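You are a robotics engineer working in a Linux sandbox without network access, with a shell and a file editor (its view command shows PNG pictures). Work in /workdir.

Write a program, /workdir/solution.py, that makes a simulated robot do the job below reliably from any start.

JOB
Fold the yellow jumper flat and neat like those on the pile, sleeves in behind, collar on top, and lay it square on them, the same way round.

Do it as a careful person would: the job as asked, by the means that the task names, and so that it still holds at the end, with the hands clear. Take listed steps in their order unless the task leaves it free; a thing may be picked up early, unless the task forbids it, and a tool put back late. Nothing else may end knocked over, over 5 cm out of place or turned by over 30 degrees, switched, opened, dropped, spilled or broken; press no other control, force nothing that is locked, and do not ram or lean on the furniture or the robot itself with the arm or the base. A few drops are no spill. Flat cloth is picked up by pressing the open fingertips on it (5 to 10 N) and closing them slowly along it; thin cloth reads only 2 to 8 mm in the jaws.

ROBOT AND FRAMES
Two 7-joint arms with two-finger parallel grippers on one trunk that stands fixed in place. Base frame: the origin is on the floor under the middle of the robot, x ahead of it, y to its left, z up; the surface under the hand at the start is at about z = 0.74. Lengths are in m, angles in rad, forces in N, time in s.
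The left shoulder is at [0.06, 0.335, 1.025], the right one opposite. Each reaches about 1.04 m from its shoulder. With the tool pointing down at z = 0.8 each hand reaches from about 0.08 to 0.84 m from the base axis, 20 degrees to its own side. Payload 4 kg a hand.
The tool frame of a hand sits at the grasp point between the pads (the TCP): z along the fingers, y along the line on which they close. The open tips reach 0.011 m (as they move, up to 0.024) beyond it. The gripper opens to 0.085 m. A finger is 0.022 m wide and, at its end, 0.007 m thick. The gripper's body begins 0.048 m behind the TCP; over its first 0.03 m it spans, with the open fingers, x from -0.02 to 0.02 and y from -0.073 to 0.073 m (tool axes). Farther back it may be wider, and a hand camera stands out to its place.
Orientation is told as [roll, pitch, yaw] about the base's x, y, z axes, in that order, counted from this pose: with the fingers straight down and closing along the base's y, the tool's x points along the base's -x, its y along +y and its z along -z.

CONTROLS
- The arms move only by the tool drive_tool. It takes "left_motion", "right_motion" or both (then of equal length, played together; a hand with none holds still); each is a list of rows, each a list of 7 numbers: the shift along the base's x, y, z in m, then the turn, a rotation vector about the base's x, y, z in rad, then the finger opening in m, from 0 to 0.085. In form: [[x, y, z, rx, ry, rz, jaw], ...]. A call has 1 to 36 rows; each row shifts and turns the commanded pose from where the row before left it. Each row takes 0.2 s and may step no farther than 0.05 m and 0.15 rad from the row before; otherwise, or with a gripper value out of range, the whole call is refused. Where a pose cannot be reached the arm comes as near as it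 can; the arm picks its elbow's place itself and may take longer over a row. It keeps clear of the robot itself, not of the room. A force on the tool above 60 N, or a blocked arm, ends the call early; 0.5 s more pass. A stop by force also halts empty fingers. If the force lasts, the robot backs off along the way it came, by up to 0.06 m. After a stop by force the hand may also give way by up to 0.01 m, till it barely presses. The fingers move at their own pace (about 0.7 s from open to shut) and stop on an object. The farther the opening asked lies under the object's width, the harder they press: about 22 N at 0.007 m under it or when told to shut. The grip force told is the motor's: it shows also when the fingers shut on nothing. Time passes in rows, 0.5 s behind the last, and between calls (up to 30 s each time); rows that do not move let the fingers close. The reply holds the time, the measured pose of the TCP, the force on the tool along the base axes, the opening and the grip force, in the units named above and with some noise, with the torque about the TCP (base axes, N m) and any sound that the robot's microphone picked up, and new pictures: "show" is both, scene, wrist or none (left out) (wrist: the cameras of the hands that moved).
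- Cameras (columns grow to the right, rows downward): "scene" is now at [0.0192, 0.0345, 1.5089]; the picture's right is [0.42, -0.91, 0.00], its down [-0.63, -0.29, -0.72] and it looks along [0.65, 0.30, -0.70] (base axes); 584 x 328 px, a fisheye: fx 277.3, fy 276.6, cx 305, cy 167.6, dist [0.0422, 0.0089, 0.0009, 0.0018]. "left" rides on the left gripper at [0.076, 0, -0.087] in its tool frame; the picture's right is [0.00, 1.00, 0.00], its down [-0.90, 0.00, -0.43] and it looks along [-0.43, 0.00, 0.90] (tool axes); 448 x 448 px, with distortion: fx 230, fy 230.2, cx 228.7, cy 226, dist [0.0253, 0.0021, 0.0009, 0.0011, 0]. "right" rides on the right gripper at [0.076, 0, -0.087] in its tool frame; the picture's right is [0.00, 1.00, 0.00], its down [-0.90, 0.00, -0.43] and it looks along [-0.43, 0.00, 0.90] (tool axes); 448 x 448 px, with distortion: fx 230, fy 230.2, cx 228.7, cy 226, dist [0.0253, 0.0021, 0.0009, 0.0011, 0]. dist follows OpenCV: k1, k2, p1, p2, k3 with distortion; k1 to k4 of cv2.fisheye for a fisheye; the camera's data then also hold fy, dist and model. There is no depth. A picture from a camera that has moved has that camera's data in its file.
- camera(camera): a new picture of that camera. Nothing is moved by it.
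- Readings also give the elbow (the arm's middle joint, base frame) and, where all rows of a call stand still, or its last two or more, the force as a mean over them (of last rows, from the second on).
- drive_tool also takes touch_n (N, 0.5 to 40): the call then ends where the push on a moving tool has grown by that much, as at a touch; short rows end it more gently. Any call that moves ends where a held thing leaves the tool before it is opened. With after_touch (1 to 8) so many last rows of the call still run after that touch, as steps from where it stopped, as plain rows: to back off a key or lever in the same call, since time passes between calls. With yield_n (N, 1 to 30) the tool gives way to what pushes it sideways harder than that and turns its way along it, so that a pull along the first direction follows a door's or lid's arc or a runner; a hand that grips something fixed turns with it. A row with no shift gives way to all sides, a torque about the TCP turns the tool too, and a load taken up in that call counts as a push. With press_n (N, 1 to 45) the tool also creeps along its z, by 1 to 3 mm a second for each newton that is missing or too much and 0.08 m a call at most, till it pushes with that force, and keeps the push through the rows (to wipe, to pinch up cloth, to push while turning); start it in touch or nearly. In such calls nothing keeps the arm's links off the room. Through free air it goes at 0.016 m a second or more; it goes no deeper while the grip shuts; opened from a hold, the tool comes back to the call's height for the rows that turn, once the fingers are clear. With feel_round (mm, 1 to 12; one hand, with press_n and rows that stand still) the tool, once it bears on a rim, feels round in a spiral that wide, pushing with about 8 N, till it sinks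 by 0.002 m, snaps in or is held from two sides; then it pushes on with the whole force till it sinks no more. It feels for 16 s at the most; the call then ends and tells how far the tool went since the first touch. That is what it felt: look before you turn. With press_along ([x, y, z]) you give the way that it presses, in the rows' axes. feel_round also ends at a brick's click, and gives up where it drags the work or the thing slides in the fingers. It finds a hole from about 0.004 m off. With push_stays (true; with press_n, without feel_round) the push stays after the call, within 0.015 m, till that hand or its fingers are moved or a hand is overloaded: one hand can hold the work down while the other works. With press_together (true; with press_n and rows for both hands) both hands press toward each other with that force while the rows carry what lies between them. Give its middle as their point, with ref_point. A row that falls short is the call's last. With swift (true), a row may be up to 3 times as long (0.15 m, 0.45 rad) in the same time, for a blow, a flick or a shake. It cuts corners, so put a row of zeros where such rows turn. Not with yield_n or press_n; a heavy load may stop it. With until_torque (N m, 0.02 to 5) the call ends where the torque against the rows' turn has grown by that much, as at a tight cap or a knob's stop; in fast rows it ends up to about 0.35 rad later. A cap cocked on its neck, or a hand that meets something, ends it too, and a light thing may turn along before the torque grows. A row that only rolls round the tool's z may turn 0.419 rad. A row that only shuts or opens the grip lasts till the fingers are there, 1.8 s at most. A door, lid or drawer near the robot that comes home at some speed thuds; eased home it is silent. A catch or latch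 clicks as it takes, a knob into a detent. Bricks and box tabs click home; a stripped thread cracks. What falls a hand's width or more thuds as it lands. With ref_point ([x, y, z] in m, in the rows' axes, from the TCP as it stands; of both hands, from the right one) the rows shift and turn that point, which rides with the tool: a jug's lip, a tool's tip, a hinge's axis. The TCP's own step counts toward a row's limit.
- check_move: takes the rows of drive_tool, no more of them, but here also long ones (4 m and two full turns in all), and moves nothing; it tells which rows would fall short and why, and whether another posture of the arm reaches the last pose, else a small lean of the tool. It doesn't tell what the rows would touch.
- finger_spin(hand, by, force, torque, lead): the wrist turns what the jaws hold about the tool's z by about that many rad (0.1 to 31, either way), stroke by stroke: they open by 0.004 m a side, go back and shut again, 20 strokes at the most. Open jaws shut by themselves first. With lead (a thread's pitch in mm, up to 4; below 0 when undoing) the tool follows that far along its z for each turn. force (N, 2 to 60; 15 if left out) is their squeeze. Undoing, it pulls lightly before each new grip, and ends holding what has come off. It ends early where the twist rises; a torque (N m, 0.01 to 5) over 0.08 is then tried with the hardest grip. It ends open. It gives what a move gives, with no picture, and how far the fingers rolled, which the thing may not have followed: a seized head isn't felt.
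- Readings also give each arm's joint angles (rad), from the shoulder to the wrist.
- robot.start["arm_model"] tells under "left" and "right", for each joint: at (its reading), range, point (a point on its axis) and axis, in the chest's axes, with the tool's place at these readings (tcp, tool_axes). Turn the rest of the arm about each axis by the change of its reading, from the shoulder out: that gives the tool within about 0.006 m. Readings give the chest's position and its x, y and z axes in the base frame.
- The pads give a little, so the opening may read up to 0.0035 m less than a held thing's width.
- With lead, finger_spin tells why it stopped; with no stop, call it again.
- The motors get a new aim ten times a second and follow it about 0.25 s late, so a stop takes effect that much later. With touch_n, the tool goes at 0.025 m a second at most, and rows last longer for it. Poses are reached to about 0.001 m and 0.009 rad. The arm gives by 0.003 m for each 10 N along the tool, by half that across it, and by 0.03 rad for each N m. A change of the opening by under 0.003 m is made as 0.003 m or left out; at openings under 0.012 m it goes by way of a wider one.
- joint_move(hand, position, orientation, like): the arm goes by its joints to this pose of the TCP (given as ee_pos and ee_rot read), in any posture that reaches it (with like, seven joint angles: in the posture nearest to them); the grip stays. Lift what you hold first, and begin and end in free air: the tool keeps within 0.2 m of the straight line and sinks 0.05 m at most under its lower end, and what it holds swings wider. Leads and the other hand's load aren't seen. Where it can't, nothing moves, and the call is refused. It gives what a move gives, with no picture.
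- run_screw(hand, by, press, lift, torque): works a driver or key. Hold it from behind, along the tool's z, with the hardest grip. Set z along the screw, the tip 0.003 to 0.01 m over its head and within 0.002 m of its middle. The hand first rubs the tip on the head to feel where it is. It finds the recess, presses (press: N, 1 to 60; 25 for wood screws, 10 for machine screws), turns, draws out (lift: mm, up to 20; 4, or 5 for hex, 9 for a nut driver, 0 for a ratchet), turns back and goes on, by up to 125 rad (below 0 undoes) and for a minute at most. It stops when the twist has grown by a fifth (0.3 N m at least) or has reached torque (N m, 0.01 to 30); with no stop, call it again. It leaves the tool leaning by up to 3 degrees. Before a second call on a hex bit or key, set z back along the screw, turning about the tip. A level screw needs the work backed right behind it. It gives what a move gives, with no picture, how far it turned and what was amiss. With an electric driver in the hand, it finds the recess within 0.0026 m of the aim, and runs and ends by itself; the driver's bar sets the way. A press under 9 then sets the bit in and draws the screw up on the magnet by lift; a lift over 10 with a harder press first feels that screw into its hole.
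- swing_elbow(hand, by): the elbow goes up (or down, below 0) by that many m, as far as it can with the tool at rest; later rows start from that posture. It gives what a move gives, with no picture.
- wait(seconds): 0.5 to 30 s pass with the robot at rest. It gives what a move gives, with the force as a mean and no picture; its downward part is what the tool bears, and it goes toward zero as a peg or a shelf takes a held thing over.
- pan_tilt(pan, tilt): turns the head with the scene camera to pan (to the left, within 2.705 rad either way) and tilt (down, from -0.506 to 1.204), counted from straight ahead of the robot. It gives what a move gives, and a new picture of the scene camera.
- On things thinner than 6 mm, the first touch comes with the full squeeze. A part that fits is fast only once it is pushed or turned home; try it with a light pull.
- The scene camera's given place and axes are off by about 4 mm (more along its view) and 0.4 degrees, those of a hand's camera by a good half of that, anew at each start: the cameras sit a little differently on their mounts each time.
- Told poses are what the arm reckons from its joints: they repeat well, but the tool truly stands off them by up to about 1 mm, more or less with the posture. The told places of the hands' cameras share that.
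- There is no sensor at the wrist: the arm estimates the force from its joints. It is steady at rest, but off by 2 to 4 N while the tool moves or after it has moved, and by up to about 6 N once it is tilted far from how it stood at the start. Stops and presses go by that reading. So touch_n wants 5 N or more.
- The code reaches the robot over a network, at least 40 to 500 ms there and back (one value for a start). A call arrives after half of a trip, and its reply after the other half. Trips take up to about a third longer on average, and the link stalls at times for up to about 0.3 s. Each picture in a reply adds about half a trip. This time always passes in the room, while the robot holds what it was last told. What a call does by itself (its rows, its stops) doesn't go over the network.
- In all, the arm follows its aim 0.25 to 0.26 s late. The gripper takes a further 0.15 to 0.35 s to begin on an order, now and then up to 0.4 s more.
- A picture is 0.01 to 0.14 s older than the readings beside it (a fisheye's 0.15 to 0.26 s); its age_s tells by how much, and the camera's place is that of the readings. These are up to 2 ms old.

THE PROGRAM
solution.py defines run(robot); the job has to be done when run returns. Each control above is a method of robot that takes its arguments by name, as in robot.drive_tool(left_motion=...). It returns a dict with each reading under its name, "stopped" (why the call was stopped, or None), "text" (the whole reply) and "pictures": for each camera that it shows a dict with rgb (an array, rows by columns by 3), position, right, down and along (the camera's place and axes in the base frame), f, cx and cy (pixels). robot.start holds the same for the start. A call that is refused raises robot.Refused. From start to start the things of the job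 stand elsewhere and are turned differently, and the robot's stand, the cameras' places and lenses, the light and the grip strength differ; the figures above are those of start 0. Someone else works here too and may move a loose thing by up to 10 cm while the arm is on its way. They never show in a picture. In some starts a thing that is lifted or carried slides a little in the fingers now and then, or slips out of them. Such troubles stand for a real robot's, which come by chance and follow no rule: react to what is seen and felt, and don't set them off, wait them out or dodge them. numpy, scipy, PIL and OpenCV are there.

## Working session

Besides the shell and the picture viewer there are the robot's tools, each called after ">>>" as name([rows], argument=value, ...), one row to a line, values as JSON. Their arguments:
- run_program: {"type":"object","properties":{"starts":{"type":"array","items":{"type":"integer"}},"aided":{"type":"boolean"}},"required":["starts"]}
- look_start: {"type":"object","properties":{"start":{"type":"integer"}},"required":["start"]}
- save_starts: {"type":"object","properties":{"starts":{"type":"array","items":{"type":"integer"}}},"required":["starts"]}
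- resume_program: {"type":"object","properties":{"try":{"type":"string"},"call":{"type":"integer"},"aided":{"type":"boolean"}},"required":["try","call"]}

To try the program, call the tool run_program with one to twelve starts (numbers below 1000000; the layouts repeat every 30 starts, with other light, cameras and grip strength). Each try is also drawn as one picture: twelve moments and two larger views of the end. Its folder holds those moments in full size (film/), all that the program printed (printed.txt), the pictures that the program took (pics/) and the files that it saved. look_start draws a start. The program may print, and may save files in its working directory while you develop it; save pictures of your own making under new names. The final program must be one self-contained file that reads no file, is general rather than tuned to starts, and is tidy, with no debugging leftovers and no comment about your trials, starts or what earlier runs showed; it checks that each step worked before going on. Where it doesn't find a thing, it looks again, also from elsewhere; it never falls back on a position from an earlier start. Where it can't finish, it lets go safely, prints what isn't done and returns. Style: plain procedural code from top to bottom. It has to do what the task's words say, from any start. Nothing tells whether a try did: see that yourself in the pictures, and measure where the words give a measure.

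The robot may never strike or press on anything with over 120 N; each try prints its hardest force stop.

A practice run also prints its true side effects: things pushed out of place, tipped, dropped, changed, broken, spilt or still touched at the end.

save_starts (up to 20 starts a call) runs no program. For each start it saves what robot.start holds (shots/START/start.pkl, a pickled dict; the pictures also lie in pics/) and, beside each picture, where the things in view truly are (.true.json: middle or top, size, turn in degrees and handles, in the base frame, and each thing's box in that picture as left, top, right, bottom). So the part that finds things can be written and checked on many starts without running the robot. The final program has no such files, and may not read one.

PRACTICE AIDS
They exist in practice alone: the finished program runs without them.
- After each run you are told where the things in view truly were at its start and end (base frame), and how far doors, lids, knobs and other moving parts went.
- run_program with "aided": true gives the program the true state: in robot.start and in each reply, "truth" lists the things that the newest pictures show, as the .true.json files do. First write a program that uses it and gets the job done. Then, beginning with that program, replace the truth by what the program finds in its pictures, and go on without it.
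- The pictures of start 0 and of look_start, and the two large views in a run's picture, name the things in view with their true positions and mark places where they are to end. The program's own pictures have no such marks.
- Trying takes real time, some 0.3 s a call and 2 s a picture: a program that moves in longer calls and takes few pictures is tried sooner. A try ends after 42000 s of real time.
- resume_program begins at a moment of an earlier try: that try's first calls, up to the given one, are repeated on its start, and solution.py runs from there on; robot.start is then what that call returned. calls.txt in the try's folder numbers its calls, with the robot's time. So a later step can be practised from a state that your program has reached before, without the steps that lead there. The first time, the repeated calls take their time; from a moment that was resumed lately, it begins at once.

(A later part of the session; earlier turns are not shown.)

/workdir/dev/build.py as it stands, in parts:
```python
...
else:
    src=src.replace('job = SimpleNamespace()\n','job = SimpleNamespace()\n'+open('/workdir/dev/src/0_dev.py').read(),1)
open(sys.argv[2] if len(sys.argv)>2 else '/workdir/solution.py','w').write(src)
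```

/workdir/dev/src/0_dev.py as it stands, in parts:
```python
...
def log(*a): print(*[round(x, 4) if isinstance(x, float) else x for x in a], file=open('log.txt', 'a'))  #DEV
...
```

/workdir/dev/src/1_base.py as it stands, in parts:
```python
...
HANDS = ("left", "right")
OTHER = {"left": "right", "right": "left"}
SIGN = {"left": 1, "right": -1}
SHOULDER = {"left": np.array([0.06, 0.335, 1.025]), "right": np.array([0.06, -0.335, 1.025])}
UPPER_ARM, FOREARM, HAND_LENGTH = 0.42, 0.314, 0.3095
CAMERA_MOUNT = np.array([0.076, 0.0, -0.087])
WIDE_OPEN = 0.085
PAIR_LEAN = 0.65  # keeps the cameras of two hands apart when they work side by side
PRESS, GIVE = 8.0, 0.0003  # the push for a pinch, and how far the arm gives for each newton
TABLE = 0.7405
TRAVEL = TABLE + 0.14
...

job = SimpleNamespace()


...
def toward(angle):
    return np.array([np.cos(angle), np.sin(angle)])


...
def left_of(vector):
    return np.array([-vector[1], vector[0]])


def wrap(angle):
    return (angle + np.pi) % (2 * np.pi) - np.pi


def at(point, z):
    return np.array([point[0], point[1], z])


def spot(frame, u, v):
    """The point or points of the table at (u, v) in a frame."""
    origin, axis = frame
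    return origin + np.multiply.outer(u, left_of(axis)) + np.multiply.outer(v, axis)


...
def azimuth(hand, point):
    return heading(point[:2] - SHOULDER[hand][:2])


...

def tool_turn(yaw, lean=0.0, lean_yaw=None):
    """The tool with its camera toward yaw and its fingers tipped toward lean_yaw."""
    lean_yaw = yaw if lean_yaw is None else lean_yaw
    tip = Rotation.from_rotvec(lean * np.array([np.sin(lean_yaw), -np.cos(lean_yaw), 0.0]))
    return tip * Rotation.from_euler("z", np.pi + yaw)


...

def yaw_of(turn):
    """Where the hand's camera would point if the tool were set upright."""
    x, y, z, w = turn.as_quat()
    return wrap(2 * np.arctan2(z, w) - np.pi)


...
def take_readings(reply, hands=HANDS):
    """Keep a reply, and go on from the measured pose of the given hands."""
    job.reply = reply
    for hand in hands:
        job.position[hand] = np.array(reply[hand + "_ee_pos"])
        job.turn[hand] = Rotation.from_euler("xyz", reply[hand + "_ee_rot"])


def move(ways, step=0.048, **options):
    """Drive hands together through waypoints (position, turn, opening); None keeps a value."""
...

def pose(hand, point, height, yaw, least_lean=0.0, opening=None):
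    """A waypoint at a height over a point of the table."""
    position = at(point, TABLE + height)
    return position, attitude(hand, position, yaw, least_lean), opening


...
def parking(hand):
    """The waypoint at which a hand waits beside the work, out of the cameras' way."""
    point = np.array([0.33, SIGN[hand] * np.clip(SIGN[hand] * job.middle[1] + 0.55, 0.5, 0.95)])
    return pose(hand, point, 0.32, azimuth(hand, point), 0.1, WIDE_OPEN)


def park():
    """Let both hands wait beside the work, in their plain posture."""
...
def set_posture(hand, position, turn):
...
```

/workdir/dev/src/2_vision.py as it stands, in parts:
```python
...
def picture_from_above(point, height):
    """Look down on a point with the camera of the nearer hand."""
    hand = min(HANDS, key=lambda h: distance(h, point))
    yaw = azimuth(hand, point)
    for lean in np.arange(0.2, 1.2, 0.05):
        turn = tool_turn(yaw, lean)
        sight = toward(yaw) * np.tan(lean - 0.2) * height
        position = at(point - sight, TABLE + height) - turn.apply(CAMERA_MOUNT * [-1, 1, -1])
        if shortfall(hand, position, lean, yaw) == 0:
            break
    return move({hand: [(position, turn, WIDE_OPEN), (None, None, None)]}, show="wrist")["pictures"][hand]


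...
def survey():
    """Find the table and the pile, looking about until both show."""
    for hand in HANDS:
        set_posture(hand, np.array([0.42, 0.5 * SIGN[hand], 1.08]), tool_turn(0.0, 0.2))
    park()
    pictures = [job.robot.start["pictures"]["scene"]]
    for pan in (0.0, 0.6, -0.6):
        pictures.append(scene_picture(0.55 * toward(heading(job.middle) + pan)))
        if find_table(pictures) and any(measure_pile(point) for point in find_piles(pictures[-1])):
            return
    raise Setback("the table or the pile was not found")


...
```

View /workdir/dev/a.png

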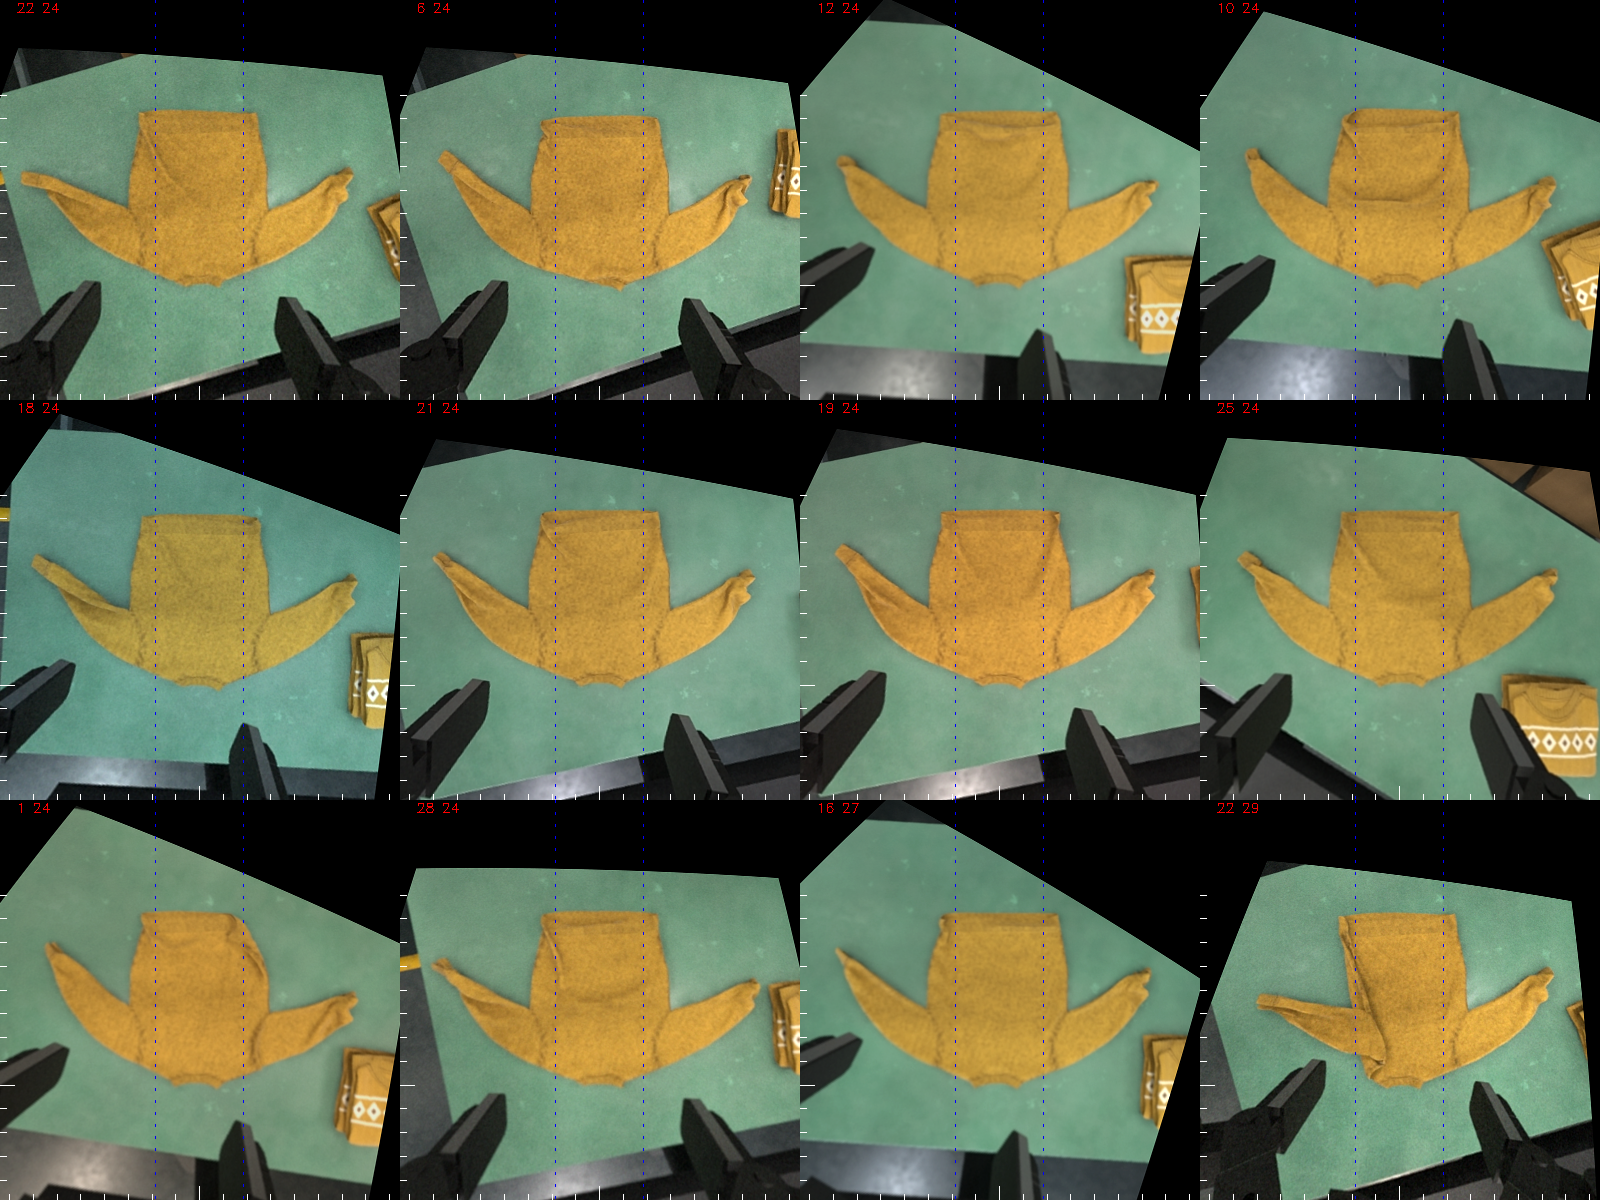

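```bash
cd /workdir; cp -r dev/src dev/src_009; python3 - <<'E'
import re
s=open('dev/src/1_base.py').read()
a=s.index('def tool_turn'); b=s.index('def yaw_of')
s=s[:a]+'''def tool_turn(yaw, tilt=UPRIGHT):
    """The tool with its camera toward yaw, and its fingers tipped by a level vector of some rad."""
    return Rotation.from_rotvec([tilt[1], -tilt[0], 0.0]) * Rotation.from_euler("z", np.pi + yaw)


def shortfall(hand, position, tilt):
    """Zero where the arm, elbow up, reaches the pose; else by how much it misses."""
    lean = np.linalg.norm(tilt, axis=-1, keepdims=True)
    fingers = np.concatenate([np.sinc(lean / np.pi) * tilt, -np.cos(lean)], -1)
    wrist = position - HAND_LENGTH * fingers - SHOULDER[hand]
    span = np.linalg.norm(wrist, axis=-1)
    bend = np.arccos(np.clip((span ** 2 + FOREARM ** 2 - UPPER_ARM ** 2) / (2 * span * FOREARM), -1, 1))
    rise, swing = np.arcsin(wrist[..., 2] / span) - bend, np.arctan2(wrist[..., 1], wrist[..., 0])
    forearm = np.stack([np.cos(rise) * np.cos(swing), np.cos(rise) * np.sin(swing), np.sin(rise)], -1)
    pitch = np.arccos(np.clip((forearm * fingers).sum(-1), -1, 1))
    return np.maximum(span - 0.715, 0) + np.maximum(0.28 - span, 0) + 0.1 * np.maximum(pitch - 1.8, 0)


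def attitude(hand, position, yaw, tilt=UPRIGHT):
    """The tool turn that reaches a position with a tilt as near as may be to the one wanted."""
    change = np.moveaxis(np.mgrid[-60:61, -60:61], 0, -1).reshape(-1, 2) * 0.03
    tilts = tilt + change
    cost = 200 * shortfall(hand, position, tilts) + np.linalg.norm(change, axis=1)
    cost[np.linalg.norm(tilts, axis=1) > (1.05 if position[2] < TRAVEL else 1.7)] = np.inf
    return tool_turn(yaw, tilts[np.argmin(cost)])


def level_attitude(hand, position, yaw, tilt=UPRIGHT):
    """The same, for a pinch: to reach, the tool only tips about its closing line, and the yaw gives way."""
    leans, swings = np.mgrid[-35:36, -30:31].reshape(2, -1) * 0.03
    ahead, along = toward(yaw + swings).T, left_of(toward(yaw + swings)).T
    tilts = leans[:, None] * ahead + (tilt @ left_of(toward(yaw))) * along
    best = np.argmin(200 * shortfall(hand, position, tilts) + abs(leans - tilt @ toward(yaw)) + 1.5 * abs(swings))
    return tool_turn(yaw + swings[best], tilts[best])


'''+s[b:]
s=s.replace('WIDE_OPEN = 0.085\n','WIDE_OPEN = 0.085\nUPRIGHT = np.zeros(2)\n')
s=s.replace('''def pose(hand, point, height, yaw, least_lean=0.0, opening=None):''','''def pose(hand, point, height, yaw, tilt=UPRIGHT, opening=None):''').replace('attitude(hand, position, yaw, least_lean), opening','attitude(hand, position, yaw, tilt), opening')
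s=s.replace('azimuth(hand, point), 0.1, WIDE_OPEN)','azimuth(hand, point), opening=WIDE_OPEN)')
open('dev/src/1_base.py','w').write(s)
s=open('dev/src/2_vision.py').read()
s=s.replace('turn = tool_turn(yaw, lean)','turn = tool_turn(yaw, lean * toward(yaw))').replace('shortfall(hand, position, lean, yaw) == 0','shortfall(hand, position, lean * toward(yaw)) == 0').replace('tool_turn(0.0, 0.2)','tool_turn(0.0)')
open('dev/src/2_vision.py','w').write(s)
E
cat > dev/probe.py <<'E'

def run(robot):
    job.robot, job.position, job.turn, job.end_yaw = robot, {}, {}, {}
    job.opening = {hand: WIDE_OPEN for hand in HANDS}
    take_readings(robot.start); job.middle=np.array([.5,0.1])
    for hand in HANDS: set_posture(hand, np.array([0.42, 0.5 * SIGN[hand], 1.08]), tool_turn(0.0))
    def go(goals,name,op=0.04):
        park()
        ways={}
        for h,(p,yaw,tilt,back) in goals.items():
            q=p+back; mid=(job.position[h][:2]+q)/2
            ways[h]=[pose(h,mid,.25,azimuth(h,mid)+wrap(yaw-azimuth(h,q))/2,opening=op),pose(h,q,.15,yaw,tilt),pose(h,p,.15,yaw,tilt)]
        try:
            move({h:w[:2] for h,w in ways.items()})
            rows={h+'_motion':[np.r_[w[2][0]-job.position[h],(w[2][1]*job.turn[h].inv()).as_rotvec(),op].tolist()] for h,w in ways.items()}
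            c=robot.check_move(**rows); log(name,'CHECK',c['text'][:400], [k for k in c if 'left' not in k and 'right' not in k] if name=='A0' else '')
            r=move({h:w[2:] for h,w in ways.items()},step=.012)
        except Setback as e: r=job.reply; log(name,e)
        P={h:np.array(r[h+'_ee_pos']) for h in HANDS}
        print(name,'spacing %.3f'%np.linalg.norm(P['left']-P['right']),'err',[round(float(np.linalg.norm(P[h]-ways[h][2][0])),3) for h in HANDS],'rot',[round(float((Rotation.from_euler('xyz',r[h+'_ee_rot'])*ways[h][2][1].inv()).magnitude()),2) for h in HANDS],'j7',[round(r[h+'_joint angles'][6],1) for h in HANDS],r['stopped'] or '')
        try: move({h:[(job.position[h]+at(goals[h][3],.05),None,None)] for h in HANDS})
        except Setback: pass
    n=0
    for c,ax in (((.45,.12),0.),((.65,.05),-.3)):
        c=np.array(c); f=(c,toward(ax)); L=left_of(f[1])
        for name,yl,yr in (('fwd',0,0),('leftleft',1,1),('inin',-1,1)):
            for t in (0,.12,.25):
                go({'left':(spot(f,.04,0),ax+yl*np.pi/2,-t*L,.09*L),'right':(spot(f,-.04,0),ax+yr*np.pi/2,t*L,-.09*L)},'A0' if n==0 else '%s %s t%.2f'%(c,name,t)); n+=1
    for yc,ax in ((0.1,0),(.2,-.3),(.15,.3)):
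        f=(np.array([.3,yc]),toward(ax))
        for side in (1,-1):
            for far in HANDS:
                near=OTHER[far]
                if (far=='right')and ax>=0 and side>0: continue
                go({far:(spot(f,side*.11,.32),ax,UPRIGHT,.1*f[1]*0+SIGN[far]*.15*left_of(f[1])),near:(spot(f,side*.13,.10),ax,UPRIGHT,SIGN[near]*.15*left_of(f[1]))},'side yc%.2f ax%.1f s%d far=%s'%(yc,ax,side,far))
    park()
E
python3 - <<'E'
import glob
src=open('/workdir/dev/src/1_base.py').read().replace('job = SimpleNamespace()\n','job = SimpleNamespace()\n'+open('/workdir/dev/src/0_dev.py').read(),1)+open('/workdir/dev/probe.py').read()
open('/workdir/solution.py','w').write(src)
E
python3 -c "import solution"
```

```text
(no output)
```

>>> run_program(starts=[22])

```text
start 22: the program ran to its end; ended at 420 s after 145 calls; force stops 0; side effects: none; picture: runs/010_start22/film.png
truly, at the start (base frame, m): yellow jumper middle [0.408, -0.068, 0.764], its own corners (two of the hem, then the upper outer ends) [[0.433, 0.027, 0.745], [0.486, -0.164, 0.743], [0.427, -0.113, 0.749], [0.353, -0.066, 0.743]], the middle of its top edge [0.476, -0.052, 0.741], 20% lying open; folded yellow jumper middle [0.385, -0.313, 0.778], turned -82.0 degrees; folded yellow jumper middle [0.387, -0.299, 0.753], turned -85.0 degrees
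truly, at the end (base frame, m): yellow jumper middle [0.408, -0.068, 0.764], its own corners (two of the hem, then the upper outer ends) [[0.433, 0.027, 0.745], [0.486, -0.164, 0.743], [0.427, -0.113, 0.749], [0.353, -0.066, 0.743]], the middle of its top edge [0.476, -0.052, 0.741], 20% lying open; folded yellow jumper middle [0.385, -0.313, 0.778], turned -82.0 degrees; folded yellow jumper middle [0.387, -0.299, 0.753], turned -85.0 degrees
as blocked (hand on the other arm); the commanded pose is now the measured one
[0.45 0.12] inin t0.12 spacing 0.146 err [0.009, 0.068] rot [0.19, 0.07] j7 [1.0, 0.4] stopped in row 8 (right hand): the arm was blocked (hand on the other arm); the commanded pose is now the measured one
[0.45 0.12] inin t0.25 spacing 0.108 err [0.015, 0.014] rot [0.11, 0.11] j7 [1.0, 0.4] 
[0.65 0.05] fwd t0.00 spacing 0.133 err [0.03, 0.024] rot [0.01, 0.01] j7 [-0.3, -1.1] stopped in row 8 (left hand): the arm was blocked (hand on the other arm); the commanded pose is now the measured one
[0.65 0.05] fwd t0.12 spacing 0.110 err [0.019, 0.012] rot [0.03, 0.03] j7 [-0.2, -1.0] 
[0.65 0.05] fwd t0.25 spacing 0.091 err [0.007, 0.005] rot [0.01, 0.01] j7 [-0.2, -1.0] 
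[0.65 0.05] leftleft t0.00 spacing 0.146 err [0.038, 0.028] rot [0.04, 0.03] j7 [-1.7, 0.4] stopped in row 8 (left hand): the arm was blocked (hand on the other arm); the commanded pose is now the measured one
[0.65 0.05] leftleft t0.12 spacing 0.108 err [0.019, 0.01] rot [0.06, 0.06] j7 [-1.7, 0.4] 
[0.65 0.05] leftleft t0.25 spacing 0.090 err [0.007, 0.004] rot [0.01, 0.01] j7 [-1.7, 0.4] 
[0.65 0.05] inin t0.00 spacing 0.174 err [0.055, 0.043] rot [0.12, 0.1] j7 [1.2, 0.4] stopped in row 8 (left hand): the arm was blocked (hand on the other arm); the commanded pose is now the measured one
[0.65 0.05] inin t0.12 spacing 0.143 err [0.034, 0.037] rot [0.15, 0.08] j7 [1.2, 0.4] 
[0.65 0.05] inin t0.25 spacing 0.113 err [0.021, 0.013] rot [0.09, 0.09] j7 [1.3, 0.4] 
side yc0.10 ax0.0 s1 far=left spacing 0.223 err [0.001, 0.001] rot [0.01, 0.01] j7 [-0.6, -1.3] 
side yc0.10 ax0.0 s-1 far=left spacing 0.221 err [0.002, 0.001] rot [0.0, 0.01] j7 [-0.8, -1.1] 
side yc0.10 ax0.0 s-1 far=right spacing 0.221 err [0.001, 0.001] rot [0.01, 0.0] j7 [-1.3, -0.7] 
side yc0.20 ax-0.3 s1 far=left spacing 0.222 err [0.001, 0.0] rot [0.0, 0.0] j7 [-0.3, -1.5] 
side yc0.20 ax-0.3 s1 far=right spacing 0.222 err [0.001, 0.001] rot [0.01, 0.01] j7 [-0.3, -1.2] 
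side yc0.20 ax-0.3 s-1 far=left spacing 0.222 err [0.002, 0.0] rot [0.0, 0.0] j7 [-0.6, -1.6] 
side yc0.20 ax-0.3 s-1 far=right spacing 0.220 err [0.001, 0.001] rot [0.0, 0.01] j7 [-1.0, -1.1] 
side yc0.15 ax0.3 s1 far=left spacing 0.222 err [0.001, 0.0] rot [0.01, 0.01] j7 [-0.6, -1.0] 
side yc0.15 ax0.3 s-1 far=left spacing 0.220 err [0.002, 0.001] rot [0.01, 0.0] j7 [-0.9, -0.7] 
side yc0.15 ax0.3 s-1 far=right spacing 0.222 err [0.017, 0.012] rot [0.0, 0.02] j7 [-1.4, -0.6]
```

```bash
cd /workdir; head -20 runs/010_start22/printed.txt | cut -c1-200; grep CHECK -A3 runs/010_start22/log.txt | grep -v -E '^(go|park|--)' | cut -c1-330 | sed -n '1,8p;19,32p'
```

```text
A0 spacing 0.133 err [0.026, 0.027] rot [0.02, 0.0] j7 [-0.6, -1.1] stopped in row 8 (left hand): the arm was blocked (hand on the other arm); the commanded pose is now the measured one
[0.45 0.12] fwd t0.12 spacing 0.109 err [0.015, 0.015] rot [0.04, 0.04] j7 [-0.4, -1.0] 
[0.45 0.12] fwd t0.25 spacing 0.090 err [0.005, 0.005] rot [0.02, 0.02] j7 [-0.2, -0.9] 
[0.45 0.12] leftleft t0.00 spacing 0.143 err [0.032, 0.031] rot [0.05, 0.04] j7 [-2.0, 0.4] stopped in row 8 (left hand): the arm was blocked (hand on the other arm); the commanded pose is now the mea
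[0.45 0.12] leftleft t0.12 spacing 0.105 err [0.013, 0.013] rot [0.08, 0.07] j7 [-1.8, 0.5] 
[0.45 0.12] leftleft t0.25 spacing 0.088 err [0.004, 0.004] rot [0.02, 0.02] j7 [-1.7, 0.5] 
[0.45 0.12] inin t0.00 spacing 0.170 err [0.034, 0.056] rot [0.14, 0.1] j7 [1.0, 0.4] stopped in row 8 (left hand): the arm was blocked (hand on the other arm); the commanded pose is now the measured 
[0.45 0.12] inin t0.12 spacing 0.146 err [0.009, 0.068] rot [0.19, 0.07] j7 [1.0, 0.4] stopped in row 8 (right hand): the arm was blocked (hand on the other arm); the commanded pose is now the measure
[0.45 0.12] inin t0.25 spacing 0.108 err [0.015, 0.014] rot [0.11, 0.11] j7 [1.0, 0.4] 
[0.65 0.05] fwd t0.00 spacing 0.133 err [0.03, 0.024] rot [0.01, 0.01] j7 [-0.3, -1.1] stopped in row 8 (left hand): the arm was blocked (hand on the other arm); the commanded pose is now the measured
[0.65 0.05] fwd t0.12 spacing 0.110 err [0.019, 0.012] rot [0.03, 0.03] j7 [-0.2, -1.0] 
[0.65 0.05] fwd t0.25 spacing 0.091 err [0.007, 0.005] rot [0.01, 0.01] j7 [-0.2, -1.0] 
[0.65 0.05] leftleft t0.00 spacing 0.146 err [0.038, 0.028] rot [0.04, 0.03] j7 [-1.7, 0.4] stopped in row 8 (left hand): the arm was blocked (hand on the other arm); the commanded pose is now the mea
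[0.65 0.05] leftleft t0.12 spacing 0.108 err [0.019, 0.01] rot [0.06, 0.06] j7 [-1.7, 0.4] 
[0.65 0.05] leftleft t0.25 spacing 0.090 err [0.007, 0.004] rot [0.01, 0.01] j7 [-1.7, 0.4] 
[0.65 0.05] inin t0.00 spacing 0.174 err [0.055, 0.043] rot [0.12, 0.1] j7 [1.2, 0.4] stopped in row 8 (left hand): the arm was blocked (hand on the other arm); the commanded pose is now the measured 
[0.65 0.05] inin t0.12 spacing 0.143 err [0.034, 0.037] rot [0.15, 0.08] j7 [1.2, 0.4] 
[0.65 0.05] inin t0.25 spacing 0.113 err [0.021, 0.013] rot [0.09, 0.09] j7 [1.3, 0.4] 
side yc0.10 ax0.0 s1 far=left spacing 0.223 err [0.001, 0.001] rot [0.01, 0.01] j7 [-0.6, -1.3] 
side yc0.10 ax0.0 s-1 far=left spacing 0.221 err [0.002, 0.001] rot [0.0, 0.01] j7 [-0.8, -1.1] 
A0 CHECK every row is in reach ['stopped', 'text', 'every row is in reach', 'pictures']
A0 a move was stopped: stopped in row 8 (left hand): the arm was blocked (hand on the other arm); the commanded pose is now the measured one
[0.45 0.12] fwd t0.12 CHECK every row is in reach 
[0.45 0.12] fwd t0.25 CHECK every row is in reach 
[0.45 0.12] leftleft t0.00 CHECK every row is in reach 
[0.45 0.12] leftleft t0.00 a move was stopped: stopped in row 8 (left hand): the arm was blocked (hand on the other arm); the commanded pose is now the measured one
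[0.45 0.12] leftleft t0.12 CHECK every row is in reach 
[0.45 0.12] leftleft t0.25 CHECK every row is in reach 
[0.65 0.05] leftleft t0.00 a move was stopped: stopped in row 8 (left hand): the arm was blocked (hand on the other arm); the commanded pose is now the measured one
[0.65 0.05] leftleft t0.12 CHECK every row is in reach 
[0.65 0.05] leftleft t0.25 CHECK every row is in reach 
[0.65 0.05] inin t0.00 CHECK every row is in reach 
[0.65 0.05] inin t0.00 a move was stopped: stopped in row 8 (left hand): the arm was blocked (hand on the other arm); the commanded pose is now the measured one
[0.65 0.05] inin t0.12 CHECK every row is in reach 
[0.65 0.05] inin t0.25 CHECK every row is in reach 
side yc0.10 ax0.0 s1 far=left CHECK every row is in reach 
side yc0.10 ax0.0 s-1 far=left CHECK every row is in reach 
side yc0.10 ax0.0 s-1 far=right CHECK every row is in reach 
side yc0.20 ax-0.3 s1 far=left CHECK every row is in reach 
side yc0.20 ax-0.3 s1 far=right CHECK every row is in reach 
side yc0.20 ax-0.3 s-1 far=left CHECK every row is in reach 
side yc0.20 ax-0.3 s-1 far=right CHECK every row is in reach 
```

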